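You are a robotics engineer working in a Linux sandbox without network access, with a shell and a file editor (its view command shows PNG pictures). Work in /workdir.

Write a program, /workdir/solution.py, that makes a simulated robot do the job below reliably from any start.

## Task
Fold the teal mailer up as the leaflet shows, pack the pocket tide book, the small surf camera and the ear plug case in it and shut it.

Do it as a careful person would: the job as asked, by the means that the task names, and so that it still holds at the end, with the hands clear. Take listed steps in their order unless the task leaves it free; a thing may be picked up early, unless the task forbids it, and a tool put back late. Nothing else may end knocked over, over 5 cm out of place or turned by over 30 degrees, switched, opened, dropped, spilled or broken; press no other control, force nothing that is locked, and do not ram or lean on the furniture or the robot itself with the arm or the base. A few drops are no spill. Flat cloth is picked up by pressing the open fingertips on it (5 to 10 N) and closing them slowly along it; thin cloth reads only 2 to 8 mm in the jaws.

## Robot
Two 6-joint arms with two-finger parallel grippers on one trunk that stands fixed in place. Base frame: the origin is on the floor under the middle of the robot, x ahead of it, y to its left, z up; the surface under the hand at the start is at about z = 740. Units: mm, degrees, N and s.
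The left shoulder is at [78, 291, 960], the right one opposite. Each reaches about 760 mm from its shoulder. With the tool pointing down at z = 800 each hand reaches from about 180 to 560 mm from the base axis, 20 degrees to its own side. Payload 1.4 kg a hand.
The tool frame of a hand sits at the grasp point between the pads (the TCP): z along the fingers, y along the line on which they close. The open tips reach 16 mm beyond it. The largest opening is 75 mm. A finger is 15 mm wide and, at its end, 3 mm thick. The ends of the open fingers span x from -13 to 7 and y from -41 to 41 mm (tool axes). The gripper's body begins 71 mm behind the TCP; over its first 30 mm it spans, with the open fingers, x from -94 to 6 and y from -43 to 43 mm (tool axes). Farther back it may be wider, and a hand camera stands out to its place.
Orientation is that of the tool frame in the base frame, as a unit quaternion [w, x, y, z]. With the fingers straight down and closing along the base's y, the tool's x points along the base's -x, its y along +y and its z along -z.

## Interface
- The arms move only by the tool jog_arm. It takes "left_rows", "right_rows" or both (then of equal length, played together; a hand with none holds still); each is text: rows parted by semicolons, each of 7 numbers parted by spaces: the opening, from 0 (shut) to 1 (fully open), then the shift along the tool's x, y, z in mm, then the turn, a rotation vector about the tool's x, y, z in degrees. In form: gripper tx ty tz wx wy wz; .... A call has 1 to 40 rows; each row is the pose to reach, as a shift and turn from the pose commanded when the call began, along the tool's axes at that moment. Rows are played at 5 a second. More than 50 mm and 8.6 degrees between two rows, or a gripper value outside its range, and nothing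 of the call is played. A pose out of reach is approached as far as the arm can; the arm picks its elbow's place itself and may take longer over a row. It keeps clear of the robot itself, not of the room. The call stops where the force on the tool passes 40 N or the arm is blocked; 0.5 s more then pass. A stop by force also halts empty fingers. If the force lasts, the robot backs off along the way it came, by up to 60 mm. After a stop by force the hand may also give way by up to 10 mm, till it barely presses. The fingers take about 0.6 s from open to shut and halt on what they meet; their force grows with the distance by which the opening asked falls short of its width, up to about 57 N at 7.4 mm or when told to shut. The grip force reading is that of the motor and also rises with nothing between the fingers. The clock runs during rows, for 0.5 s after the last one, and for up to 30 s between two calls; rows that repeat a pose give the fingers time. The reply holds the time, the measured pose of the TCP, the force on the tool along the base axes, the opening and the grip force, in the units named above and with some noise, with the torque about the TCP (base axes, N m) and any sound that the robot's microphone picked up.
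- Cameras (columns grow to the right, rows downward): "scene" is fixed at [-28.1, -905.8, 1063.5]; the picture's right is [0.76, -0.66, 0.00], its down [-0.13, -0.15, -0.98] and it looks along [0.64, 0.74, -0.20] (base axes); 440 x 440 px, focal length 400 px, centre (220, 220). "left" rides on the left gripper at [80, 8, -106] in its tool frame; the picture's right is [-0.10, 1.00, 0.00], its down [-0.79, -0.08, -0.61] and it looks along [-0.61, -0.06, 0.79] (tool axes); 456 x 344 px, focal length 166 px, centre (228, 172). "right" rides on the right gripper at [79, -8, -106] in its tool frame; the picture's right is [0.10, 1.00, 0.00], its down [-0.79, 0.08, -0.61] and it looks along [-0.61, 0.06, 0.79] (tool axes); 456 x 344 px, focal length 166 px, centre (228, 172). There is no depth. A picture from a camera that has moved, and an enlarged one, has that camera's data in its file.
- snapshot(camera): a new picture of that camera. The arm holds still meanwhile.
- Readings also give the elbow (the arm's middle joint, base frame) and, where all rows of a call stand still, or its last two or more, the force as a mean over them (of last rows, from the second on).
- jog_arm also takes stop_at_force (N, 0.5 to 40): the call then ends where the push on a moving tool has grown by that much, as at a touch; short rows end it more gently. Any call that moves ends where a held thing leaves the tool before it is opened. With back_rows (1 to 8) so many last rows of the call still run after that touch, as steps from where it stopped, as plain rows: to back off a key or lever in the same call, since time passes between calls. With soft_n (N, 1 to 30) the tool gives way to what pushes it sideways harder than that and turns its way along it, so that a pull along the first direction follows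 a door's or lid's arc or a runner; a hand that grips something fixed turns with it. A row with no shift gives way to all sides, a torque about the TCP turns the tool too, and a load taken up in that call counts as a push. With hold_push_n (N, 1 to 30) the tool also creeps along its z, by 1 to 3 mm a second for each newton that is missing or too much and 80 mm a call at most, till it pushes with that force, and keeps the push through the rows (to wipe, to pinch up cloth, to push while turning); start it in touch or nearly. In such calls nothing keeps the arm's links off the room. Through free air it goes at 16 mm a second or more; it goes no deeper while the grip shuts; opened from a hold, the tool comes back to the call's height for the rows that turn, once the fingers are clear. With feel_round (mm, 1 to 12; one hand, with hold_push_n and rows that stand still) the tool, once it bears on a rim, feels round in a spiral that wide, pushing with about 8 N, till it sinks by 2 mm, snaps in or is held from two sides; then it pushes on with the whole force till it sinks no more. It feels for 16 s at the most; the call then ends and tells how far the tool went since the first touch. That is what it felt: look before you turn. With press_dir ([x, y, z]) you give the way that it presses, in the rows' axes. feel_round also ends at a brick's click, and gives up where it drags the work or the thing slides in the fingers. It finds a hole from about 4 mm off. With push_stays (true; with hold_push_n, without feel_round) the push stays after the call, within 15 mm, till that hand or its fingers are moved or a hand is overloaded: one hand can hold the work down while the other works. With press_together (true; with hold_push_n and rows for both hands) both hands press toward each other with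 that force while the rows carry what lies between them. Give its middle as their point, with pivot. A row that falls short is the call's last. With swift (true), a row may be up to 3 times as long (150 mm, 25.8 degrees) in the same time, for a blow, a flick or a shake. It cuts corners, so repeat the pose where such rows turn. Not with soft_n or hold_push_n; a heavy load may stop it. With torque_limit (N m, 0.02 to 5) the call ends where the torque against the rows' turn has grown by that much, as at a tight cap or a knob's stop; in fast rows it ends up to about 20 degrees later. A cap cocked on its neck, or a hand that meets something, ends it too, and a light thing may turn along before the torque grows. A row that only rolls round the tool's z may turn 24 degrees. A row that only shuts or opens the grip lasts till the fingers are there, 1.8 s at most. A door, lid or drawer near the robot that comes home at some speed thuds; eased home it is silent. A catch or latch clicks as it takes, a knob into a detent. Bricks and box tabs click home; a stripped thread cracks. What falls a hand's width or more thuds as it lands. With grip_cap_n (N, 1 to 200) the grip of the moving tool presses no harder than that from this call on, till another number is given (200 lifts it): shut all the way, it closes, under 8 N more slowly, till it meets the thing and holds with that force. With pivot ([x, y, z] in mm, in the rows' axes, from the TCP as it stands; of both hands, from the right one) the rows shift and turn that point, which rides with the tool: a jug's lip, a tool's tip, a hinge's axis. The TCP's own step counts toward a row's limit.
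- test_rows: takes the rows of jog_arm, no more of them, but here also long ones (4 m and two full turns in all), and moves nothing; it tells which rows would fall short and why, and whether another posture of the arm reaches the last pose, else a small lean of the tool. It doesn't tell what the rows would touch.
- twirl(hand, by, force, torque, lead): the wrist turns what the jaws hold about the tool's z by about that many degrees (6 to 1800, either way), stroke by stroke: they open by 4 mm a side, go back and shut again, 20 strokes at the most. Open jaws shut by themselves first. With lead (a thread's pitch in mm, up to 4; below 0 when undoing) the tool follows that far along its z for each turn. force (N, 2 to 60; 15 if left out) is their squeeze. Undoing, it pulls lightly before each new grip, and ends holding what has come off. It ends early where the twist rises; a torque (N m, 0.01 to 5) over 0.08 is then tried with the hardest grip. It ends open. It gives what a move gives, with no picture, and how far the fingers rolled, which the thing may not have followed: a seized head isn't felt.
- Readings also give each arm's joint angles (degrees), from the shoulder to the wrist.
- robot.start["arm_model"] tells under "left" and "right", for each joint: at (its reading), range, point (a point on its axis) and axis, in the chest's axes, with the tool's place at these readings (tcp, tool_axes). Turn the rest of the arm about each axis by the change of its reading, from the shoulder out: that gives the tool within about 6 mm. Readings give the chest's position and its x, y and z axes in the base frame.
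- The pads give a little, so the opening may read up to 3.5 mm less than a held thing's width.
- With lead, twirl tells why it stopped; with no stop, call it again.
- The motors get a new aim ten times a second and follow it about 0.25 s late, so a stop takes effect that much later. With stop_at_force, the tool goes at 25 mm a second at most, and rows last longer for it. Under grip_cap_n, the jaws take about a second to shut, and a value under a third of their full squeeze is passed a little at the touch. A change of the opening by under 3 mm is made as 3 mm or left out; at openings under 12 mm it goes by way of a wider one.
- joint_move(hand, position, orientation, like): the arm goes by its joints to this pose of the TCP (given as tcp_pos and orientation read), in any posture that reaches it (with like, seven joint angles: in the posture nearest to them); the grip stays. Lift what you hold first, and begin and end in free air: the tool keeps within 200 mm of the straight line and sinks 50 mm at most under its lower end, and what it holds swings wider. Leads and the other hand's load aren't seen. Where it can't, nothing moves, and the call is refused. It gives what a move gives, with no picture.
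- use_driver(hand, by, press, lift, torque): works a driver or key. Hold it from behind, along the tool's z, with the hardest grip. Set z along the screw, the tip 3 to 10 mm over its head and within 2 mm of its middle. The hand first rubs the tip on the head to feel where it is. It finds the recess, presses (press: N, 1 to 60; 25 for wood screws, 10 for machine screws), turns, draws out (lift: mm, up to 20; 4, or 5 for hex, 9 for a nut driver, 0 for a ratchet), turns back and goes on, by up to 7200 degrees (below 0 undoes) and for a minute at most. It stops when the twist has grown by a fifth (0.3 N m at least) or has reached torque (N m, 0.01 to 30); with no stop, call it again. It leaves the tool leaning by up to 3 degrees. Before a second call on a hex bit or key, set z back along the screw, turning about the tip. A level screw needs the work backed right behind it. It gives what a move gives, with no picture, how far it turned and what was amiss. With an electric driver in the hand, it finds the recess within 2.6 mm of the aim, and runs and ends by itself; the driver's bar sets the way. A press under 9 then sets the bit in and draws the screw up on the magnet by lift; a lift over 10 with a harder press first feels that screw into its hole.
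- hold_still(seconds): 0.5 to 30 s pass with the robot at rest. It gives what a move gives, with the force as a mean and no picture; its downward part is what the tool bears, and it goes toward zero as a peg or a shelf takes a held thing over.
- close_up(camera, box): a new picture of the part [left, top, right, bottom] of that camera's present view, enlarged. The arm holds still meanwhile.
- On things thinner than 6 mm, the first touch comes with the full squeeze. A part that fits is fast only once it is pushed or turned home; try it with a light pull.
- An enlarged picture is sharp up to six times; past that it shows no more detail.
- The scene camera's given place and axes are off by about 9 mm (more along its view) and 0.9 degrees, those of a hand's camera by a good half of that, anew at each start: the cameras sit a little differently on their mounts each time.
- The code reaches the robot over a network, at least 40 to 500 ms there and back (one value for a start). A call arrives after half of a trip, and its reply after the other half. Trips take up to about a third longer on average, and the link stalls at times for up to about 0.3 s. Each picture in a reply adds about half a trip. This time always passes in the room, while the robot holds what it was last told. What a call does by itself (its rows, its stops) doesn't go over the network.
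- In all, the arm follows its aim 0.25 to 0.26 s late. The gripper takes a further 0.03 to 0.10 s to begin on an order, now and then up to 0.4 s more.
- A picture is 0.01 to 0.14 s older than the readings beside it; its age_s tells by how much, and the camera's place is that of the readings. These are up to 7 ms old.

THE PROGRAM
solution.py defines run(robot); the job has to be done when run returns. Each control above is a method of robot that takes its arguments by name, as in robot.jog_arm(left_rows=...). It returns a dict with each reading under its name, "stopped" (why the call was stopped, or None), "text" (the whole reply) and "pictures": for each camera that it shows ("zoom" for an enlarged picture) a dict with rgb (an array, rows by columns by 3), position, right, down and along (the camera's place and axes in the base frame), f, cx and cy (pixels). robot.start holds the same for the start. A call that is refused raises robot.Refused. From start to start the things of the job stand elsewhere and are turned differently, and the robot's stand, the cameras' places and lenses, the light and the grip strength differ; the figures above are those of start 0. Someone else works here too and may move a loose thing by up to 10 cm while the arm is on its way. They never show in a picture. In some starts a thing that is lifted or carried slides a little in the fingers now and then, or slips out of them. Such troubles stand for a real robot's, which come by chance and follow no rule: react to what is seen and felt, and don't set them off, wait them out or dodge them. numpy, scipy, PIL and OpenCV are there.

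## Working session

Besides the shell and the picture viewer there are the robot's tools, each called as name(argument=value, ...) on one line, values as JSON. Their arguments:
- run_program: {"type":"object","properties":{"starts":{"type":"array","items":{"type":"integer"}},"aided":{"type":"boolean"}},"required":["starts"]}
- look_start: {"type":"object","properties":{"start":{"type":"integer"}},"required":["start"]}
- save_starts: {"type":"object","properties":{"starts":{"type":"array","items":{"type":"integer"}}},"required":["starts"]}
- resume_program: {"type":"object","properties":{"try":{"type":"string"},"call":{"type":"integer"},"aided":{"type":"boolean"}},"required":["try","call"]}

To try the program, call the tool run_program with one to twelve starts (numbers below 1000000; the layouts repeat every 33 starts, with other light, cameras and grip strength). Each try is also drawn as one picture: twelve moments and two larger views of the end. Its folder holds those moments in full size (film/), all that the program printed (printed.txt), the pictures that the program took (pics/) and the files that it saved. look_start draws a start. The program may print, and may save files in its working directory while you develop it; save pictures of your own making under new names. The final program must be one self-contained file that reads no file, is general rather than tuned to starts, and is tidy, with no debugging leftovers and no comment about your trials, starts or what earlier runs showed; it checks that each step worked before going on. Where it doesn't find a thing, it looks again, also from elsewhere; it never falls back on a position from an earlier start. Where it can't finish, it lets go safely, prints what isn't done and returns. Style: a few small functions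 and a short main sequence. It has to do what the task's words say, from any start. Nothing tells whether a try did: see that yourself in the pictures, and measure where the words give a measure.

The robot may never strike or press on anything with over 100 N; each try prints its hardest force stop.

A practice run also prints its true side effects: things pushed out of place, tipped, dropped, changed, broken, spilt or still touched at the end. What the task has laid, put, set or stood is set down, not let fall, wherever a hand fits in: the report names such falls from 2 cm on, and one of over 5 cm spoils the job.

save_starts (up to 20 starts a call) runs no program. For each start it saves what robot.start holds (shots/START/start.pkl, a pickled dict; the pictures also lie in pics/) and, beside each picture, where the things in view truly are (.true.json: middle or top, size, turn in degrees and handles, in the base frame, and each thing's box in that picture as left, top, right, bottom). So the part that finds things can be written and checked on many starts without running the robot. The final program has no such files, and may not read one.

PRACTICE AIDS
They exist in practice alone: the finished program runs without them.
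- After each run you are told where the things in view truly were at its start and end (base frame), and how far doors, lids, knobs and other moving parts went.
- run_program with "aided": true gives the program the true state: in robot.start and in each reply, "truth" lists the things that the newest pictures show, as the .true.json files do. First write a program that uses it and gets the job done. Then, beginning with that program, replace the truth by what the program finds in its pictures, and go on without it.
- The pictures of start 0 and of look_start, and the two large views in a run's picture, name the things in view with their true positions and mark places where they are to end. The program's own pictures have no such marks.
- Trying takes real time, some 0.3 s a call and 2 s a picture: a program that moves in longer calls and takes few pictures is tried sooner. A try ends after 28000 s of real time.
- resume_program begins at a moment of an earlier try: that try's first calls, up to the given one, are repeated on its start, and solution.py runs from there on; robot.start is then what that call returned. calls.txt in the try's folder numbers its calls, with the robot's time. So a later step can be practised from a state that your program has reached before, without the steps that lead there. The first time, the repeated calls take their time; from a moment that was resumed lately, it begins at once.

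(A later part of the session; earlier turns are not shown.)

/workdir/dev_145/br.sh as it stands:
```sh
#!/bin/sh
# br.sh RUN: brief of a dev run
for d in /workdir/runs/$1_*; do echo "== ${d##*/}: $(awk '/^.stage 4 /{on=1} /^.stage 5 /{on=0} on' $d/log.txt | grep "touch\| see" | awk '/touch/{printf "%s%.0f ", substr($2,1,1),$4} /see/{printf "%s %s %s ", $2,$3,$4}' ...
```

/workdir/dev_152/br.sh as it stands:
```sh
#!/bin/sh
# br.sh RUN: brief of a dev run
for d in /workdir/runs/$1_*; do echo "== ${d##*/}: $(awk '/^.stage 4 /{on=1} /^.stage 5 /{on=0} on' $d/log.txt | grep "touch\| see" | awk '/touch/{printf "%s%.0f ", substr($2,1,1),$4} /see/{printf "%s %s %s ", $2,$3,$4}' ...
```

run_program(starts=[666,661,699,698,633,663], aided=true)

```text
start 666: the program ran to its end; ended at 1769 s after 955 calls; force stops 0; side effects: none; picture: runs/157_start666/film.png
truly, at the start (base frame, mm): teal mailer middle [321.0, 35.0, 741.0], turned -76.0 degrees; pocket tide book middle [402.0, 311.0, 748.0], turned -6.0 degrees; teal mailer inside top [325.0, 36.0, 743.0], turned -76.0 degrees; small surf camera middle [285.0, -328.0, 752.0], turned -20.0 degrees; ear plug case middle [293.0, 347.0, 749.0], turned 110.0 degrees; teal mailer right outer wall middle [350.0, -84.0, 741.0], turned to -0.0 degrees (shut 90.0, open 0.0); teal mailer right wall top middle [358.0, -118.0, 741.0], turned to 0.0 degrees (shut 90.0, open 0.0); teal mailer right front ear middle [265.0, -93.0, 741.0], turned to -0.0 degrees (shut 90.0, open 0.0); teal mailer right inner wall middle [366.0, -152.0, 741.0], turned to 0.0 degrees (shut 90.0, open 0.0); teal mailer right back ear middle [429.0, -54.0, 741.0], turned to 0.0 degrees (shut 90.0, open 0.0); teal mailer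 front wall middle [238.0, 15.0, 741.0], turned to 0.0 degrees (shut 90.0, open 0.0); teal mailer left inner wall middle [276.0, 221.0, 741.0], turned to 0.0 degrees (shut 90.0, open 0.0); teal mailer left wall top middle [284.0, 188.0, 741.0], turned to 0.0 degrees (shut 90.0, open 0.0); teal mailer back wall middle [404.0, 55.0, 741.0], turned to -0.0 degrees (shut 90.0, open 0.0); teal mailer left back ear middle [377.0, 163.0, 741.0], turned to 0.0 degrees (shut 90.0, open 0.0); teal mailer left outer wall middle [292.0, 154.0, 741.0], turned to -0.0 degrees (shut 90.0, open 0.0)
truly, at the end (base frame, mm): teal mailer middle [460.0, 91.0, 741.0], turned -94.0 degrees; teal mailer inside top [464.0, 91.0, 743.0], turned -94.0 degrees; small surf camera middle [439.0, 117.0, 755.0], turned -94.0 degrees; teal mailer left wall top middle [466.0, 179.0, 804.0], turned to 90.5 degrees (shut 90.0, open 0.0); teal mailer left front ear middle [436.0, 181.0, 772.0], turned to 89.5 degrees (shut 90.0, open 0.0); teal mailer left outer wall middle [466.0, 182.0, 773.0], turned to 89.6 degrees (shut 90.0, open 0.0); teal mailer left inner wall middle [466.0, 175.0, 773.0], turned to 88.8 degrees (shut 90.0, open 0.0); teal mailer left lid wing middle [466.0, 167.0, 779.0], turned to 98.7 degrees (shut 90.0, open 0.0); leaflet middle [566.0, -308.0, 873.0], turned -79.0 degrees; teal mailer left back ear middle [495.0, 176.0, 771.0], turned to 89.5 degrees (shut 90.0, open 0.0); teal mailer front wall middle [406.0, 95.0, 773.0], turned to 89.2 degrees (shut 90.0, open 0.0); teal mailer tuck flap middle [409.0, 95.0, 772.0], turned to 88.3 degrees (shut 90.0, open 0.0); teal mailer lid middle [460.0, 91.0, 802.0], turned to 91.3 degrees (shut 90.0, open 0.0); teal mailer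 back wall middle [513.0, 87.0, 773.0], turned to 91.2 degrees (shut 90.0, open 0.0); teal mailer right wall top middle [454.0, 4.0, 805.0], turned to 89.4 degrees (shut 90.0, open 0.0); teal mailer right front ear middle [423.0, 6.0, 772.0], turned to 89.5 degrees (shut 90.0, open 0.0)
truly, parts that move: teal mailer right outer wall turns from 90 (shut) to 0 (open) degrees: -0 at the start, -0 to 90.5 on the way, 89.6 at the end; teal mailer right wall top turns from 90 (shut) to 0 (open) degrees: 0 at the start, -0.1 to 98.5 on the way, 89.4 at the end; teal mailer right front ear turns from 90 (shut) to 0 (open) degrees: -0 at the start, -15.1 to 151.8 on the way, 89.5 at the end; teal mailer right inner wall turns from 90 (shut) to 0 (open) degrees: 0 at the start, 0 to 110.5 on the way, 90 at the end; teal mailer right back ear turns from 90 (shut) to 0 (open) degrees: 0 at the start, -37.8 to 157.7 on the way, 89.5 at the end; teal mailer front wall turns from 90 (shut) to 0 (open) degrees: 0 at the start, 0 to 143.6 on the way, 89.2 at the end; teal mailer left inner wall turns from 90 (shut) to 0 (open) degrees: 0 at the start, -0.2 to 106.6 on the way, 88.8 at the end; teal mailer left wall top turns from 90 (shut) to 0 (open) degrees: 0 at the start, -0.3 to 98.6 on the way, 90.5 at the end
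The mailer is folded, packed and shut.

start 661: the program ran to its end; ended at 1999 s after 1069 calls; force stops 0; side effects: none; picture: runs/157_start661/film.png
truly, at the start (base frame, mm): teal mailer middle [453.0, 200.0, 741.0], turned -178.0 degrees; pocket tide book middle [563.0, 454.0, 748.0], turned 177.0 degrees; teal mailer inside top [453.0, 196.0, 743.0], turned -178.0 degrees; small surf camera middle [338.0, -148.0, 752.0], turned -45.0 degrees; ear plug case middle [305.0, 400.0, 749.0], turned 51.0 degrees; teal mailer right lid wing middle [357.0, 27.0, 741.0], turned to 0.0 degrees (shut 90.0, open 0.0); teal mailer right front ear middle [339.0, 280.0, 741.0], turned to -0.0 degrees (shut 90.0, open 0.0); teal mailer right back ear middle [345.0, 112.0, 741.0], turned to 0.0 degrees (shut 90.0, open 0.0); teal mailer front wall middle [450.0, 286.0, 741.0], turned to 0.0 degrees (shut 90.0, open 0.0); teal mailer right inner wall middle [262.0, 193.0, 741.0], turned to 0.0 degrees (shut 90.0, open 0.0); teal mailer right wall top middle [296.0, 195.0, 741.0], turned to 0.0 degrees (shut 90.0, open 0.0); teal mailer right outer wall middle [331.0, 196.0, 741.0], turned to -0.0 degrees (shut 90.0, open 0.0); teal mailer lid middle [459.0, 31.0, 741.0], turned to -0.0 degrees (shut 90.0, open 0.0); teal mailer back wall middle [456.0, 115.0, 741.0], turned to -0.0 degrees (shut 90.0, open 0.0); teal mailer tuck flap middle [462.0, -49.0, 741.0], turned to -0.0 degrees (shut 90.0, open 0.0); teal mailer left front ear middle [561.0, 289.0, 741.0], turned to -0.0 degrees (shut 90.0, open 0.0)
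truly, at the end (base frame, mm): teal mailer middle [461.0, 90.0, 741.0], turned -97.0 degrees; pocket tide book middle [464.0, 50.0, 751.0], turned 172.0 degrees; teal mailer inside top [465.0, 90.0, 743.0], turned -97.0 degrees; ear plug case middle [494.0, 121.0, 752.0], turned -62.0 degrees; teal mailer left wall top middle [471.0, 177.0, 805.0], turned to 84.0 degrees (shut 90.0, open 0.0); teal mailer left outer wall middle [472.0, 180.0, 773.0], turned to 89.6 degrees (shut 90.0, open 0.0); teal mailer left inner wall middle [471.0, 173.0, 774.0], turned to 95.3 degrees (shut 90.0, open 0.0); teal mailer left lid wing middle [471.0, 165.0, 779.0], turned to 100.3 degrees (shut 90.0, open 0.0); teal mailer front wall middle [407.0, 97.0, 773.0], turned to 89.2 degrees (shut 90.0, open 0.0); teal mailer tuck flap middle [410.0, 97.0, 772.0], turned to 88.4 degrees (shut 90.0, open 0.0); teal mailer lid middle [461.0, 90.0, 802.0], turned to 91.2 degrees (shut 90.0, open 0.0); teal mailer back wall middle [514.0, 84.0, 773.0], turned to 91.2 degrees (shut 90.0, open 0.0); teal mailer right wall top middle [450.0, 3.0, 805.0], turned to 86.2 degrees (shut 90.0, open 0.0); teal mailer right lid wing middle [452.0, 14.0, 779.0], turned to 97.0 degrees (shut 90.0, open 0.0)
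truly, parts that move: teal mailer right lid wing turns from 90 (shut) to 0 (open) degrees: 0 at the start, -0.2 to 163.3 on the way, 97 at the end; teal mailer right front ear turns from 90 (shut) to 0 (open) degrees: -0 at the start, -15.6 to 153.1 on the way, 89.5 at the end; teal mailer right back ear turns from 90 (shut) to 0 (open) degrees: 0 at the start, -33.8 to 154 on the way, 89.5 at the end; teal mailer front wall turns from 90 (shut) to 0 (open) degrees: 0 at the start, 0 to 143.7 on the way, 89.2 at the end; teal mailer right inner wall turns from 90 (shut) to 0 (open) degrees: 0 at the start, 0 to 112.9 on the way, 93.1 at the end; teal mailer right wall top turns from 90 (shut) to 0 (open) degrees: 0 at the start, 0 to 98.8 on the way, 86.2 at the end; teal mailer right outer wall turns from 90 (shut) to 0 (open) degrees: -0 at the start, -0 to 90.4 on the way, 89.6 at the end; teal mailer lid turns from 90 (shut) to 0 (open) degrees: -0 at the start, -6.1 to 91.4 on the way, 91.2 at the end
The mailer is folded, packed and shut.

start 699: the program ran to its end; ended at 1729 s after 890 calls; force stops 0; side effects: none; picture: runs/157_start699/film.png
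truly, at the start (base frame, mm): teal mailer middle [321.0, 35.0, 741.0], turned -76.0 degrees; pocket tide book middle [402.0, 311.0, 748.0], turned -6.0 degrees; teal mailer inside top [325.0, 36.0, 743.0], turned -76.0 degrees; small surf camera middle [285.0, -328.0, 752.0], turned -20.0 degrees; ear plug case middle [293.0, 347.0, 749.0], turned 110.0 degrees; teal mailer left inner wall middle [276.0, 221.0, 741.0], turned to 0.0 degrees (shut 90.0, open 0.0); teal mailer left wall top middle [284.0, 188.0, 741.0], turned to 0.0 degrees (shut 90.0, open 0.0); teal mailer left outer wall middle [292.0, 154.0, 741.0], turned to -0.0 degrees (shut 90.0, open 0.0); teal mailer left back ear middle [377.0, 163.0, 741.0], turned to 0.0 degrees (shut 90.0, open 0.0); teal mailer right front ear middle [265.0, -93.0, 741.0], turned to -0.0 degrees (shut 90.0, open 0.0); teal mailer front wall middle [238.0, 15.0, 741.0], turned to 0.0 degrees (shut 90.0, open 0.0); teal mailer right outer wall middle [350.0, -84.0, 741.0], turned to -0.0 degrees (shut 90.0, open 0.0); teal mailer left lid wing middle [462.0, 174.0, 741.0], turned to 0.0 degrees (shut 90.0, open 0.0); teal mailer left front ear middle [213.0, 123.0, 741.0], turned to -0.0 degrees (shut 90.0, open 0.0); teal mailer right wall top middle [358.0, -118.0, 741.0], turned to 0.0 degrees (shut 90.0, open 0.0); teal mailer right inner wall middle [366.0, -152.0, 741.0], turned to 0.0 degrees (shut 90.0, open 0.0)
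truly, at the end (base frame, mm): teal mailer middle [460.0, 82.0, 741.0], turned -95.0 degrees; teal mailer inside top [464.0, 82.0, 743.0], turned -95.0 degrees; small surf camera middle [440.0, 108.0, 755.0], turned -95.0 degrees; teal mailer left wall top middle [468.0, 169.0, 805.0], turned to 89.7 degrees (shut 90.0, open 0.0); teal mailer left front ear middle [438.0, 172.0, 772.0], turned to 89.5 degrees (shut 90.0, open 0.0); teal mailer left outer wall middle [468.0, 173.0, 773.0], turned to 89.6 degrees (shut 90.0, open 0.0); teal mailer left inner wall middle [468.0, 166.0, 774.0], turned to 89.6 degrees (shut 90.0, open 0.0); teal mailer left back ear middle [497.0, 167.0, 771.0], turned to 89.5 degrees (shut 90.0, open 0.0); leaflet middle [593.0, -311.0, 873.0], turned -74.0 degrees; teal mailer front wall middle [406.0, 87.0, 773.0], turned to 89.2 degrees (shut 90.0, open 0.0); teal mailer tuck flap middle [409.0, 87.0, 772.0], turned to 88.2 degrees (shut 90.0, open 0.0); teal mailer lid middle [460.0, 82.0, 802.0], turned to 91.4 degrees (shut 90.0, open 0.0); teal mailer back wall middle [513.0, 77.0, 773.0], turned to 91.2 degrees (shut 90.0, open 0.0); teal mailer right wall top middle [452.0, -5.0, 805.0], turned to 88.0 degrees (shut 90.0, open 0.0); teal mailer right front ear middle [421.0, -2.0, 772.0], turned to 89.6 degrees (shut 90.0, open 0.0); teal mailer right lid wing middle [454.0, 5.0, 779.0], turned to 94.4 degrees (shut 90.0, open 0.0)
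truly, parts that move: teal mailer left inner wall turns from 90 (shut) to 0 (open) degrees: 0 at the start, -0.1 to 108.1 on the way, 89.6 at the end; teal mailer left wall top turns from 90 (shut) to 0 (open) degrees: 0 at the start, 0 to 98.9 on the way, 89.7 at the end; teal mailer left outer wall turns from 90 (shut) to 0 (open) degrees: -0 at the start, -0 to 90.5 on the way, 89.6 at the end; teal mailer left back ear turns from 90 (shut) to 0 (open) degrees: 0 at the start, -59.1 to 172 on the way, 89.5 at the end; teal mailer right front ear turns from 90 (shut) to 0 (open) degrees: -0 at the start, -12.4 to 152.7 on the way, 89.6 at the end; teal mailer front wall turns from 90 (shut) to 0 (open) degrees: 0 at the start, 0 to 142.4 on the way, 89.2 at the end; teal mailer right outer wall turns from 90 (shut) to 0 (open) degrees: -0 at the start, -0 to 90.5 on the way, 89.6 at the end; teal mailer left lid wing turns from 90 (shut) to 0 (open) degrees: 0 at the start, 0 to 165.9 on the way, 97.7 at the end
The mailer is folded, packed and shut.

start 698: the program ran to its end; ended at 1529 s after 872 calls; force stops 0; side effects: none; picture: runs/157_start698/film.png
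truly, at the start (base frame, mm): teal mailer middle [333.0, 43.0, 741.0], turned 44.0 degrees; pocket tide book middle [524.0, 318.0, 748.0], turned -80.0 degrees; teal mailer inside top [330.0, 46.0, 743.0], turned 44.0 degrees; small surf camera middle [343.0, -202.0, 752.0], turned -120.0 degrees; ear plug case middle [499.0, 466.0, 749.0], turned -45.0 degrees; teal mailer left outer wall middle [245.0, -42.0, 741.0], turned to -0.0 degrees (shut 90.0, open 0.0); teal mailer left wall top middle [220.0, -66.0, 741.0], turned to 0.0 degrees (shut 90.0, open 0.0); teal mailer left front ear middle [312.0, -95.0, 741.0], turned to -0.0 degrees (shut 90.0, open 0.0); teal mailer right lid wing middle [289.0, 237.0, 741.0], turned to 0.0 degrees (shut 90.0, open 0.0); teal mailer left back ear middle [195.0, 26.0, 741.0], turned to 0.0 degrees (shut 90.0, open 0.0); teal mailer left inner wall middle [196.0, -90.0, 741.0], turned to 0.0 degrees (shut 90.0, open 0.0); teal mailer front wall middle [393.0, -18.0, 741.0], turned to 0.0 degrees (shut 90.0, open 0.0); teal mailer right back ear middle [355.0, 181.0, 741.0], turned to 0.0 degrees (shut 90.0, open 0.0); teal mailer back wall middle [274.0, 105.0, 741.0], turned to -0.0 degrees (shut 90.0, open 0.0); teal mailer left lid wing middle [141.0, 94.0, 741.0], turned to 0.0 degrees (shut 90.0, open 0.0); teal mailer right inner wall middle [471.0, 177.0, 741.0], turned to 0.0 degrees (shut 90.0, open 0.0)
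truly, at the end (base frame, mm): teal mailer middle [438.0, 108.0, 741.0], turned -93.0 degrees; teal mailer inside top [442.0, 108.0, 743.0], turned -93.0 degrees; small surf camera middle [415.0, 132.0, 755.0], turned -93.0 degrees; teal mailer left wall top middle [443.0, 196.0, 805.0], turned to 86.1 degrees (shut 90.0, open 0.0); teal mailer left front ear middle [413.0, 197.0, 772.0], turned to 89.5 degrees (shut 90.0, open 0.0); teal mailer left outer wall middle [444.0, 199.0, 773.0], turned to 89.6 degrees (shut 90.0, open 0.0); teal mailer left inner wall middle [443.0, 192.0, 774.0], turned to 93.3 degrees (shut 90.0, open 0.0); teal mailer left back ear middle [473.0, 194.0, 771.0], turned to 89.5 degrees (shut 90.0, open 0.0); teal mailer front wall middle [384.0, 111.0, 773.0], turned to 89.3 degrees (shut 90.0, open 0.0); teal mailer tuck flap middle [387.0, 111.0, 772.0], turned to 88.1 degrees (shut 90.0, open 0.0); teal mailer lid middle [439.0, 108.0, 802.0], turned to 91.4 degrees (shut 90.0, open 0.0); leaflet middle [631.0, -291.0, 873.0], turned -105.0 degrees; teal mailer back wall middle [492.0, 105.0, 773.0], turned to 91.1 degrees (shut 90.0, open 0.0); teal mailer right wall top middle [433.0, 21.0, 805.0], turned to 90.0 degrees (shut 90.0, open 0.0); teal mailer right front ear middle [403.0, 22.0, 772.0], turned to 89.5 degrees (shut 90.0, open 0.0); teal mailer right lid wing middle [435.0, 30.0, 779.0], turned to 93.2 degrees (shut 90.0, open 0.0)
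truly, parts that move: teal mailer left outer wall turns from 90 (shut) to 0 (open) degrees: -0 at the start, -0 to 90.5 on the way, 89.6 at the end; teal mailer left wall top turns from 90 (shut) to 0 (open) degrees: 0 at the start, -0.1 to 99.2 on the way, 86.1 at the end; teal mailer left front ear turns from 90 (shut) to 0 (open) degrees: -0 at the start, -16.2 to 160 on the way, 89.5 at the end; teal mailer right lid wing turns from 90 (shut) to 0 (open) degrees: 0 at the start, 0 to 157 on the way, 93.2 at the end; teal mailer left back ear turns from 90 (shut) to 0 (open) degrees: 0 at the start, -45.9 to 157.8 on the way, 89.5 at the end; teal mailer left inner wall turns from 90 (shut) to 0 (open) degrees: 0 at the start, -0.1 to 109.5 on the way, 93.3 at the end; teal mailer front wall turns from 90 (shut) to 0 (open) degrees: 0 at the start, 0 to 143.8 on the way, 89.3 at the end; teal mailer right back ear turns from 90 (shut) to 0 (open) degrees: 0 at the start, -45.9 to 153.3 on the way, 89.5 at the end
The mailer is folded, packed and shut.

start 633: the program ran to its end; ended at 1731 s after 878 calls; force stops 0; side effects: none; picture: runs/157_start633/film.png
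truly, at the start (base frame, mm): teal mailer middle [321.0, 35.0, 741.0], turned -76.0 degrees; pocket tide book middle [402.0, 311.0, 748.0], turned -6.0 degrees; teal mailer inside top [325.0, 36.0, 743.0], turned -76.0 degrees; small surf camera middle [285.0, -328.0, 752.0], turned -20.0 degrees; ear plug case middle [293.0, 347.0, 749.0], turned 110.0 degrees; teal mailer left inner wall middle [276.0, 221.0, 741.0], turned to 0.0 degrees (shut 90.0, open 0.0); teal mailer left wall top middle [284.0, 188.0, 741.0], turned to 0.0 degrees (shut 90.0, open 0.0); teal mailer left outer wall middle [292.0, 154.0, 741.0], turned to -0.0 degrees (shut 90.0, open 0.0); teal mailer left back ear middle [377.0, 163.0, 741.0], turned to 0.0 degrees (shut 90.0, open 0.0); teal mailer left front ear middle [213.0, 123.0, 741.0], turned to -0.0 degrees (shut 90.0, open 0.0); teal mailer left lid wing middle [462.0, 174.0, 741.0], turned to 0.0 degrees (shut 90.0, open 0.0); teal mailer right front ear middle [265.0, -93.0, 741.0], turned to -0.0 degrees (shut 90.0, open 0.0); teal mailer front wall middle [238.0, 15.0, 741.0], turned to 0.0 degrees (shut 90.0, open 0.0); teal mailer right outer wall middle [350.0, -84.0, 741.0], turned to -0.0 degrees (shut 90.0, open 0.0); teal mailer right wall top middle [358.0, -118.0, 741.0], turned to 0.0 degrees (shut 90.0, open 0.0); teal mailer back wall middle [404.0, 55.0, 741.0], turned to -0.0 degrees (shut 90.0, open 0.0)
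truly, at the end (base frame, mm): teal mailer middle [448.0, 91.0, 741.0], turned -91.0 degrees; teal mailer inside top [452.0, 91.0, 743.0], turned -91.0 degrees; small surf camera middle [427.0, 117.0, 755.0], turned -91.0 degrees; teal mailer left wall top middle [448.0, 179.0, 805.0], turned to 90.4 degrees (shut 90.0, open 0.0); teal mailer left front ear middle [418.0, 179.0, 772.0], turned to 89.5 degrees (shut 90.0, open 0.0); teal mailer left outer wall middle [448.0, 182.0, 773.0], turned to 89.6 degrees (shut 90.0, open 0.0); teal mailer left inner wall middle [448.0, 175.0, 773.0], turned to 88.9 degrees (shut 90.0, open 0.0); teal mailer left lid wing middle [449.0, 168.0, 779.0], turned to 95.3 degrees (shut 90.0, open 0.0); teal mailer left back ear middle [478.0, 178.0, 771.0], turned to 89.5 degrees (shut 90.0, open 0.0); leaflet middle [569.0, -307.0, 873.0], turned -80.0 degrees; teal mailer front wall middle [393.0, 91.0, 773.0], turned to 89.3 degrees (shut 90.0, open 0.0); teal mailer tuck flap middle [396.0, 91.0, 772.0], turned to 88.3 degrees (shut 90.0, open 0.0); teal mailer lid middle [448.0, 91.0, 802.0], turned to 91.3 degrees (shut 90.0, open 0.0); teal mailer back wall middle [501.0, 90.0, 773.0], turned to 91.1 degrees (shut 90.0, open 0.0); teal mailer right wall top middle [447.0, 3.0, 805.0], turned to 89.4 degrees (shut 90.0, open 0.0); teal mailer right lid wing middle [448.0, 12.0, 779.0], turned to 91.8 degrees (shut 90.0, open 0.0)
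truly, parts that move: teal mailer left inner wall turns from 90 (shut) to 0 (open) degrees: 0 at the start, 0 to 107.2 on the way, 88.9 at the end; teal mailer left wall top turns from 90 (shut) to 0 (open) degrees: 0 at the start, -0.2 to 99.1 on the way, 90.4 at the end; teal mailer left outer wall turns from 90 (shut) to 0 (open) degrees: -0 at the start, -0 to 90.5 on the way, 89.6 at the end; teal mailer left back ear turns from 90 (shut) to 0 (open) degrees: 0 at the start, -52.7 to 163.9 on the way, 89.5 at the end; teal mailer left front ear turns from 90 (shut) to 0 (open) degrees: -0 at the start, -7.6 to 155.7 on the way, 89.5 at the end; teal mailer left lid wing turns from 90 (shut) to 0 (open) degrees: 0 at the start, 0 to 162.4 on the way, 95.3 at the end; teal mailer right front ear turns from 90 (shut) to 0 (open) degrees: -0 at the start, -7.6 to 150.2 on the way, 89.5 at the end; teal mailer front wall turns from 90 (shut) to 0 (open) degrees: 0 at the start, 0 to 140.1 on the way, 89.3 at the end
The mailer is folded, packed and shut.

start 663: the program ran to its end; ended at 1700 s after 883 calls; force stops 0; side effects: none; picture: runs/157_start663/film.png
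truly, at the start (base frame, mm): teal mailer middle [395.0, 125.0, 741.0], turned -108.0 degrees; pocket tide book middle [588.0, 416.0, 748.0], turned 66.0 degrees; teal mailer inside top [399.0, 124.0, 743.0], turned -108.0 degrees; small surf camera middle [556.0, -96.0, 752.0], turned 126.0 degrees; ear plug case middle [589.0, 275.0, 749.0], turned -17.0 degrees; teal mailer left front ear middle [348.0, 257.0, 741.0], turned to -0.0 degrees (shut 90.0, open 0.0); teal mailer left inner wall middle [453.0, 308.0, 741.0], turned to 0.0 degrees (shut 90.0, open 0.0); teal mailer left wall top middle [442.0, 275.0, 741.0], turned to 0.0 degrees (shut 90.0, open 0.0); teal mailer right inner wall middle [337.0, -57.0, 741.0], turned to 0.0 degrees (shut 90.0, open 0.0); teal mailer left outer wall middle [432.0, 242.0, 741.0], turned to -0.0 degrees (shut 90.0, open 0.0); teal mailer right wall top middle [347.0, -25.0, 741.0], turned to 0.0 degrees (shut 90.0, open 0.0); teal mailer right front ear middle [281.0, 45.0, 741.0], turned to -0.0 degrees (shut 90.0, open 0.0); teal mailer right outer wall middle [358.0, 9.0, 741.0], turned to -0.0 degrees (shut 90.0, open 0.0); teal mailer front wall middle [314.0, 151.0, 741.0], turned to 0.0 degrees (shut 90.0, open 0.0); teal mailer right back ear middle [441.0, -6.0, 741.0], turned to 0.0 degrees (shut 90.0, open 0.0); teal mailer left back ear middle [509.0, 206.0, 741.0], turned to 0.0 degrees (shut 90.0, open 0.0)
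truly, at the end (base frame, mm): teal mailer middle [449.0, 101.0, 741.0], turned -89.0 degrees; teal mailer inside top [453.0, 101.0, 743.0], turned -89.0 degrees; small surf camera middle [428.0, 130.0, 755.0], turned 91.0 degrees; teal mailer left wall top middle [448.0, 189.0, 805.0], turned to 89.9 degrees (shut 90.0, open 0.0); teal mailer left front ear middle [417.0, 188.0, 772.0], turned to 89.5 degrees (shut 90.0, open 0.0); teal mailer left outer wall middle [448.0, 192.0, 773.0], turned to 89.6 degrees (shut 90.0, open 0.0); teal mailer left inner wall middle [448.0, 185.0, 774.0], turned to 89.4 degrees (shut 90.0, open 0.0); teal mailer left lid wing middle [449.0, 179.0, 779.0], turned to 93.0 degrees (shut 90.0, open 0.0); teal mailer left back ear middle [477.0, 189.0, 771.0], turned to 89.5 degrees (shut 90.0, open 0.0); teal mailer front wall middle [394.0, 101.0, 773.0], turned to 89.3 degrees (shut 90.0, open 0.0); teal mailer tuck flap middle [397.0, 101.0, 772.0], turned to 88.4 degrees (shut 90.0, open 0.0); teal mailer lid middle [449.0, 101.0, 802.0], turned to 91.2 degrees (shut 90.0, open 0.0); teal mailer back wall middle [502.0, 102.0, 773.0], turned to 91.1 degrees (shut 90.0, open 0.0)
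truly, parts that move: teal mailer left front ear turns from 90 (shut) to 0 (open) degrees: -0 at the start, -13.1 to 156.1 on the way, 89.5 at the end; teal mailer left inner wall turns from 90 (shut) to 0 (open) degrees: 0 at the start, 0 to 105.3 on the way, 89.4 at the end; teal mailer left wall top turns from 90 (shut) to 0 (open) degrees: 0 at the start, -0.1 to 98.5 on the way, 89.9 at the end; teal mailer right inner wall turns from 90 (shut) to 0 (open) degrees: 0 at the start, -0.1 to 112.2 on the way, 93.6 at the end; teal mailer left outer wall turns from 90 (shut) to 0 (open) degrees: -0 at the start, -0 to 90.4 on the way, 89.6 at the end; teal mailer right wall top turns from 90 (shut) to 0 (open) degrees: 0 at the start, -0.1 to 98.9 on the way, 86 at the end; teal mailer right front ear turns from 90 (shut) to 0 (open) degrees: -0 at the start, -13.1 to 157.6 on the way, 89.5 at the end; teal mailer right outer wall turns from 90 (shut) to 0 (open) degrees: -0 at the start, -0 to 90.5 on the way, 89.6 at the end
The mailer is folded, packed and shut.
```

```bash
cd /workdir; for s in 666 661 699 698; do grep -A14 INJECTED runs/157_start$s/log.txt >/dev/null; grep -E "^ see|INJECTED" runs/157_start$s/log.txt | grep -B1 -A2 INJECTED | cut -c1-90; echo; done; sh dev/br.sh 157 | grep -E "==|AGAIN" | tr '\n' ';' | cut -c1-900; echo; cd dev; python3 fin.py; cd ..; cp solution.py final_158.py; cp -r dev dev_158; grep -n -E "note\(|watch\(|_LAST|CONFIG|pickle|open\(|truth|INJECT" solution.py; diff final_152.py solution.py
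```

```text
 see (416 74 -4) err(1 -0 0) ba88/87
TROUBLE raise_front INJECTED 4
 see (416 77 -3) err(1 2 0) fr78/78 ba83/83
 see (419 98 2) err(1 -0 -0) fr86/84 ba82/82

 see (413 61 -11) err(0 -3 -0) ba87/87
TROUBLE raise_front INJECTED 3
 see (418 73 -2) err(1 -1 -0) fr52/51 ba81/81
 see (421 88 0) err(0 -2 0) fr86/84 ba80/80

 see (405 75 -3) err(1 -2 0) ba93/93
TROUBLE raise_front INJECTED 3
 see (408 91 7) err(1 -0 -0) fr52/51 ba85/84
 see (407 113 11) err(-1 1 -0) fr85/85 ba83/86

 see (404 76 1) err(-0 -2 -0) ba89/89
TROUBLE raise_front INJECTED 1
 see (404 77 1) err(-0 0 -1) fr16/17 ba83/82
 see (403 103 5) err(-1 -0 -0) fr86/85 ba82/81

== 157_start633: ;AGAIN putting the leaflet back;== 157_start661: ;AGAIN raising the front wall;AGAIN packing the camera;AGAIN packing the camera;== 157_start663: ;AGAIN folding the lid's right wing;== 157_start666: ;AGAIN raising the back wall;AGAIN raising the front wall;AGAIN putting the leaflet back;== 157_start698: ;AGAIN raising the front wall;== 157_start699: ;AGAIN raising the front wall;

undefined []
unused ['__init__', 'run', '_', '__getitem__']
1867 lines, longest 129
111a112,120
> def eased(T, rows):
>     """The rows that follow on a pose, with more put in wherever a step is longer than a row may be."""
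>     for goal, opening in rows:
>         step = inv(T) @ goal
>         count = int(max(np.linalg.norm(apply(step, -TIP) + TIP) / 48, np.linalg.norm(turn_of(step[:3, :3])) / 8.4)) + 1
>         yield from ((between(T, goal, k / count), opening) for k in range(1, count + 1))
>         T = goal
> 
> 
232a242,249
>     def gets_to(self, T):
>         """Go through free air if the robot finds a way; tell whether it did."""
>         try:
>             self.jump(T)
>         except self.robot.Refused:
>             return False
>         return True
> 
278a296
>     plans = {arm: list(eased(arm.sent, rows)) for arm, rows in plans.items()}
885,886c903,904
<     sweep(arm, station, 30, 54, [(6, 100, 0), (5, 80, 0)])
<     sweep(arm, station, 30, 54, [(7, 60, 0), (12, 52, 1)], speed=30)
---
>     sweep(arm, station, 30, 54, [(10, 100, 0)])
>     sweep(arm, station, 30, 54, [(5.5, 80, 0), (7, 60, 0), (12, 52, 1)], speed=30)
1462c1480
<     way = vec(*(home - stand)[:2], 0)
---
>     way, off = vec(*(home - stand)[:2], 0), pose(p=(-45, 0, 45))
1471c1489,1490
<         if np.all(z > TABLE + np.where(y > mailer["y"] - 120, 90, 25)) and all(arm.reaches(T) for T in poses):
---
>         clear = np.all(z > TABLE + np.where(y > mailer["y"] - 120, 90, 25))
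>         if clear and all(arm.reaches(T) for T in poses) and arm.gets_to(off @ poses[0]):
1475d1493
<     above = [arm.within(pose(p=(-45, 0, 45)) @ T) for T in (poses[0], poses[3])]
1477d1494
<     arm.jump(above[0])
1482c1499
<     arm.move(poses[3], above[1], speed=60, rest=0)
---
>     arm.move(poses[3], off @ poses[3], speed=60, rest=0)
1522a1540,1542
>         retreat = [(12, 0), (28, 40), (20, 60)]
>         if self.mailer and self.mailer["back"] > 45 and abs(wrap(self.mailer["yaw"])) < 45:
>             retreat.append((0, 95))     # the upright lid is in the left hand's way
1532c1552
<                 for back, up in ((12, 0), (28, 40), (20, 60)):
---
>                 for back, up in retreat:
```

run_program(starts=[731,732,693,696,697,701,703,705,707,709,710,712])

```text
start 731: the program ran to its end; ended at 1459 s after 895 calls; force stops 0; side effects: none; picture: runs/158_start731/film.png
truly, at the start (base frame, mm): teal mailer middle [333.0, 43.0, 741.0], turned 44.0 degrees; pocket tide book middle [524.0, 318.0, 748.0], turned -80.0 degrees; teal mailer inside top [330.0, 46.0, 743.0], turned 44.0 degrees; small surf camera middle [343.0, -202.0, 752.0], turned -120.0 degrees; ear plug case middle [499.0, 466.0, 749.0], turned -45.0 degrees; teal mailer left outer wall middle [245.0, -42.0, 741.0], turned to -0.0 degrees (shut 90.0, open 0.0); teal mailer left wall top middle [220.0, -66.0, 741.0], turned to 0.0 degrees (shut 90.0, open 0.0); teal mailer left back ear middle [195.0, 26.0, 741.0], turned to 0.0 degrees (shut 90.0, open 0.0); teal mailer left front ear middle [312.0, -95.0, 741.0], turned to -0.0 degrees (shut 90.0, open 0.0); teal mailer right lid wing middle [289.0, 237.0, 741.0], turned to 0.0 degrees (shut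 90.0, open 0.0); teal mailer left inner wall middle [196.0, -90.0, 741.0], turned to 0.0 degrees (shut 90.0, open 0.0); teal mailer back wall middle [274.0, 105.0, 741.0], turned to -0.0 degrees (shut 90.0, open 0.0); teal mailer front wall middle [393.0, -18.0, 741.0], turned to 0.0 degrees (shut 90.0, open 0.0); teal mailer right back ear middle [355.0, 181.0, 741.0], turned to 0.0 degrees (shut 90.0, open 0.0); teal mailer left lid wing middle [141.0, 94.0, 741.0], turned to 0.0 degrees (shut 90.0, open 0.0); teal mailer right inner wall middle [471.0, 177.0, 741.0], turned to 0.0 degrees (shut 90.0, open 0.0)
truly, at the end (base frame, mm): teal mailer middle [437.0, 107.0, 741.0], turned -91.0 degrees; pocket tide book middle [444.0, 66.0, 751.0], turned 2.0 degrees; teal mailer inside top [441.0, 107.0, 743.0], turned -91.0 degrees; ear plug case middle [464.0, 134.0, 752.0], turned -109.0 degrees; teal mailer left wall top middle [439.0, 195.0, 805.0], turned to 89.1 degrees (shut 90.0, open 0.0); teal mailer left outer wall middle [439.0, 198.0, 773.0], turned to 89.6 degrees (shut 90.0, open 0.0); teal mailer left inner wall middle [439.0, 191.0, 774.0], turned to 90.3 degrees (shut 90.0, open 0.0); teal mailer left lid wing middle [440.0, 184.0, 779.0], turned to 95.0 degrees (shut 90.0, open 0.0); teal mailer front wall middle [383.0, 108.0, 773.0], turned to 89.3 degrees (shut 90.0, open 0.0); teal mailer tuck flap middle [386.0, 108.0, 772.0], turned to 88.2 degrees (shut 90.0, open 0.0); teal mailer lid middle [437.0, 107.0, 802.0], turned to 91.4 degrees (shut 90.0, open 0.0); leaflet middle [633.0, -291.0, 873.0], turned -105.0 degrees; teal mailer back wall middle [491.0, 106.0, 773.0], turned to 91.1 degrees (shut 90.0, open 0.0); teal mailer right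 wall top middle [435.0, 19.0, 805.0], turned to 89.4 degrees (shut 90.0, open 0.0); teal mailer right lid wing middle [436.0, 29.0, 779.0], turned to 93.2 degrees (shut 90.0, open 0.0); teal mailer right inner wall middle [435.0, 23.0, 774.0], turned to 90.0 degrees (shut 90.0, open 0.0)
truly, parts that move: teal mailer left outer wall turns from 90 (shut) to 0 (open) degrees: -0 at the start, -0 to 90.4 on the way, 89.6 at the end; teal mailer left wall top turns from 90 (shut) to 0 (open) degrees: 0 at the start, -0.3 to 99.2 on the way, 89.1 at the end; teal mailer left back ear turns from 90 (shut) to 0 (open) degrees: 0 at the start, -53.4 to 153.5 on the way, 89.5 at the end; teal mailer left front ear turns from 90 (shut) to 0 (open) degrees: -0 at the start, -12.8 to 164 on the way, 89.5 at the end; teal mailer right lid wing turns from 90 (shut) to 0 (open) degrees: 0 at the start, -0.3 to 158.2 on the way, 93.2 at the end; teal mailer left inner wall turns from 90 (shut) to 0 (open) degrees: 0 at the start, -0.1 to 108.1 on the way, 90.3 at the end; teal mailer back wall turns from 90 (shut) to 0 (open) degrees: -0 at the start, -0.1 to 153.4 on the way, 91.1 at the end; teal mailer front wall turns from 90 (shut) to 0 (open) degrees: 0 at the start, 0 to 142.6 on the way, 89.3 at the end
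Trouble: the book was not between the jaws
Step not achieved at attempt 1: packing the book
The mailer is folded, packed and shut.

start 732: the program ran to its end; ended at 1559 s after 901 calls; force stops 0; side effects: none; picture: runs/158_start732/film.png
truly, at the start (base frame, mm): teal mailer middle [321.0, 35.0, 741.0], turned -76.0 degrees; pocket tide book middle [402.0, 311.0, 748.0], turned -6.0 degrees; teal mailer inside top [325.0, 36.0, 743.0], turned -76.0 degrees; small surf camera middle [285.0, -328.0, 752.0], turned -20.0 degrees; ear plug case middle [293.0, 347.0, 749.0], turned 110.0 degrees; teal mailer right front ear middle [265.0, -93.0, 741.0], turned to -0.0 degrees (shut 90.0, open 0.0); teal mailer front wall middle [238.0, 15.0, 741.0], turned to 0.0 degrees (shut 90.0, open 0.0); teal mailer right outer wall middle [350.0, -84.0, 741.0], turned to -0.0 degrees (shut 90.0, open 0.0); teal mailer right wall top middle [358.0, -118.0, 741.0], turned to 0.0 degrees (shut 90.0, open 0.0); teal mailer left wall top middle [284.0, 188.0, 741.0], turned to 0.0 degrees (shut 90.0, open 0.0); teal mailer left outer wall middle [292.0, 154.0, 741.0], turned to -0.0 degrees (shut 90.0, open 0.0); teal mailer left inner wall middle [276.0, 221.0, 741.0], turned to 0.0 degrees (shut 90.0, open 0.0); teal mailer right inner wall middle [366.0, -152.0, 741.0], turned to 0.0 degrees (shut 90.0, open 0.0); teal mailer left front ear middle [213.0, 123.0, 741.0], turned to -0.0 degrees (shut 90.0, open 0.0); teal mailer left back ear middle [377.0, 163.0, 741.0], turned to 0.0 degrees (shut 90.0, open 0.0); teal mailer right back ear middle [429.0, -54.0, 741.0], turned to 0.0 degrees (shut 90.0, open 0.0)
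truly, at the end (base frame, mm): teal mailer middle [457.0, 95.0, 741.0], turned -92.0 degrees; teal mailer inside top [461.0, 94.0, 743.0], turned -92.0 degrees; small surf camera middle [435.0, 120.0, 755.0], turned -93.0 degrees; teal mailer left wall top middle [460.0, 182.0, 805.0], turned to 85.8 degrees (shut 90.0, open 0.0); teal mailer left front ear middle [429.0, 183.0, 772.0], turned to 89.5 degrees (shut 90.0, open 0.0); teal mailer left outer wall middle [460.0, 186.0, 773.0], turned to 89.6 degrees (shut 90.0, open 0.0); teal mailer left inner wall middle [460.0, 178.0, 774.0], turned to 93.5 degrees (shut 90.0, open 0.0); leaflet middle [564.0, -313.0, 873.0], turned -77.0 degrees; teal mailer left back ear middle [489.0, 181.0, 771.0], turned to 89.5 degrees (shut 90.0, open 0.0); teal mailer front wall middle [402.0, 97.0, 773.0], turned to 89.3 degrees (shut 90.0, open 0.0); teal mailer tuck flap middle [405.0, 96.0, 772.0], turned to 88.2 degrees (shut 90.0, open 0.0); teal mailer lid middle [457.0, 95.0, 802.0], turned to 91.4 degrees (shut 90.0, open 0.0); teal mailer back wall middle [510.0, 93.0, 773.0], turned to 91.1 degrees (shut 90.0, open 0.0); teal mailer right wall top middle [453.0, 7.0, 805.0], turned to 88.1 degrees (shut 90.0, open 0.0); teal mailer right front ear middle [423.0, 8.0, 772.0], turned to 89.5 degrees (shut 90.0, open 0.0); teal mailer right lid wing middle [455.0, 16.0, 779.0], turned to 93.2 degrees (shut 90.0, open 0.0)
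truly, parts that move: teal mailer right front ear turns from 90 (shut) to 0 (open) degrees: -0 at the start, -10.7 to 149.2 on the way, 89.5 at the end; teal mailer front wall turns from 90 (shut) to 0 (open) degrees: 0 at the start, 0 to 141.6 on the way, 89.3 at the end; teal mailer right outer wall turns from 90 (shut) to 0 (open) degrees: -0 at the start, -0.8 to 90.4 on the way, 89.6 at the end; teal mailer right wall top turns from 90 (shut) to 0 (open) degrees: 0 at the start, 0 to 98.3 on the way, 88.1 at the end; teal mailer left wall top turns from 90 (shut) to 0 (open) degrees: 0 at the start, -0.2 to 99 on the way, 85.8 at the end; teal mailer left outer wall turns from 90 (shut) to 0 (open) degrees: -0 at the start, -0 to 90.5 on the way, 89.6 at the end; teal mailer left inner wall turns from 90 (shut) to 0 (open) degrees: 0 at the start, -0.1 to 110 on the way, 93.5 at the end; teal mailer right inner wall turns from 90 (shut) to 0 (open) degrees: 0 at the start, 0 to 110.6 on the way, 91.2 at the end
Step not achieved at attempt 1: putting the leaflet back
The mailer is folded, packed and shut.

start 693: the program ran to its end; ended at 1560 s after 938 calls; force stops 0; side effects: none; picture: runs/158_start693/film.png
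truly, at the start (base frame, mm): teal mailer middle [510.0, -36.0, 741.0], turned 142.0 degrees; pocket tide book middle [487.0, 432.0, 748.0], turned -22.0 degrees; teal mailer inside top [507.0, -39.0, 743.0], turned 142.0 degrees; small surf camera middle [601.0, -334.0, 752.0], turned -12.0 degrees; ear plug case middle [439.0, 225.0, 749.0], turned 54.0 degrees; teal mailer right lid wing middle [324.0, -106.0, 741.0], turned to 0.0 degrees (shut 90.0, open 0.0); teal mailer right back ear middle [370.0, -34.0, 741.0], turned to 0.0 degrees (shut 90.0, open 0.0); teal mailer lid middle [405.0, -169.0, 741.0], turned to -0.0 degrees (shut 90.0, open 0.0); teal mailer tuck flap middle [356.0, -233.0, 741.0], turned to -0.0 degrees (shut 90.0, open 0.0); teal mailer right inner wall middle [359.0, 82.0, 741.0], turned to 0.0 degrees (shut 90.0, open 0.0); teal mailer back wall middle [457.0, -103.0, 741.0], turned to -0.0 degrees (shut 90.0, open 0.0); teal mailer right wall top middle [386.0, 61.0, 741.0], turned to -0.0 degrees (shut 90.0, open 0.0); teal mailer right outer wall middle [413.0, 40.0, 741.0], turned to -0.0 degrees (shut 90.0, open 0.0); teal mailer right front ear middle [474.0, 99.0, 741.0], turned to -0.0 degrees (shut 90.0, open 0.0); teal mailer left lid wing middle [486.0, -233.0, 741.0], turned to 0.0 degrees (shut 90.0, open 0.0); teal mailer left back ear middle [546.0, -171.0, 741.0], turned to 0.0 degrees (shut 90.0, open 0.0)
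truly, at the end (base frame, mm): teal mailer middle [456.0, 105.0, 741.0], turned -91.0 degrees; teal mailer inside top [460.0, 105.0, 743.0], turned -91.0 degrees; small surf camera middle [437.0, 131.0, 755.0], turned 89.0 degrees; teal mailer left wall top middle [457.0, 193.0, 805.0], turned to 89.4 degrees (shut 90.0, open 0.0); teal mailer left front ear middle [427.0, 193.0, 772.0], turned to 89.5 degrees (shut 90.0, open 0.0); teal mailer left outer wall middle [458.0, 196.0, 773.0], turned to 89.6 degrees (shut 90.0, open 0.0); teal mailer left inner wall middle [457.0, 189.0, 774.0], turned to 90.0 degrees (shut 90.0, open 0.0); teal mailer left back ear middle [487.0, 192.0, 771.0], turned to 89.5 degrees (shut 90.0, open 0.0); teal mailer front wall middle [402.0, 106.0, 773.0], turned to 89.2 degrees (shut 90.0, open 0.0); teal mailer tuck flap middle [405.0, 106.0, 772.0], turned to 88.2 degrees (shut 90.0, open 0.0); teal mailer lid middle [456.0, 105.0, 802.0], turned to 91.4 degrees (shut 90.0, open 0.0); teal mailer back wall middle [509.0, 104.0, 773.0], turned to 91.2 degrees (shut 90.0, open 0.0); teal mailer right wall top middle [454.0, 17.0, 805.0], turned to 89.0 degrees (shut 90.0, open 0.0); teal mailer right front ear middle [424.0, 18.0, 772.0], turned to 89.5 degrees (shut 90.0, open 0.0); teal mailer right lid wing middle [456.0, 25.0, 779.0], turned to 89.0 degrees (shut 90.0, open 0.0); teal mailer right inner wall middle [454.0, 21.0, 774.0], turned to 90.3 degrees (shut 90.0, open 0.0)
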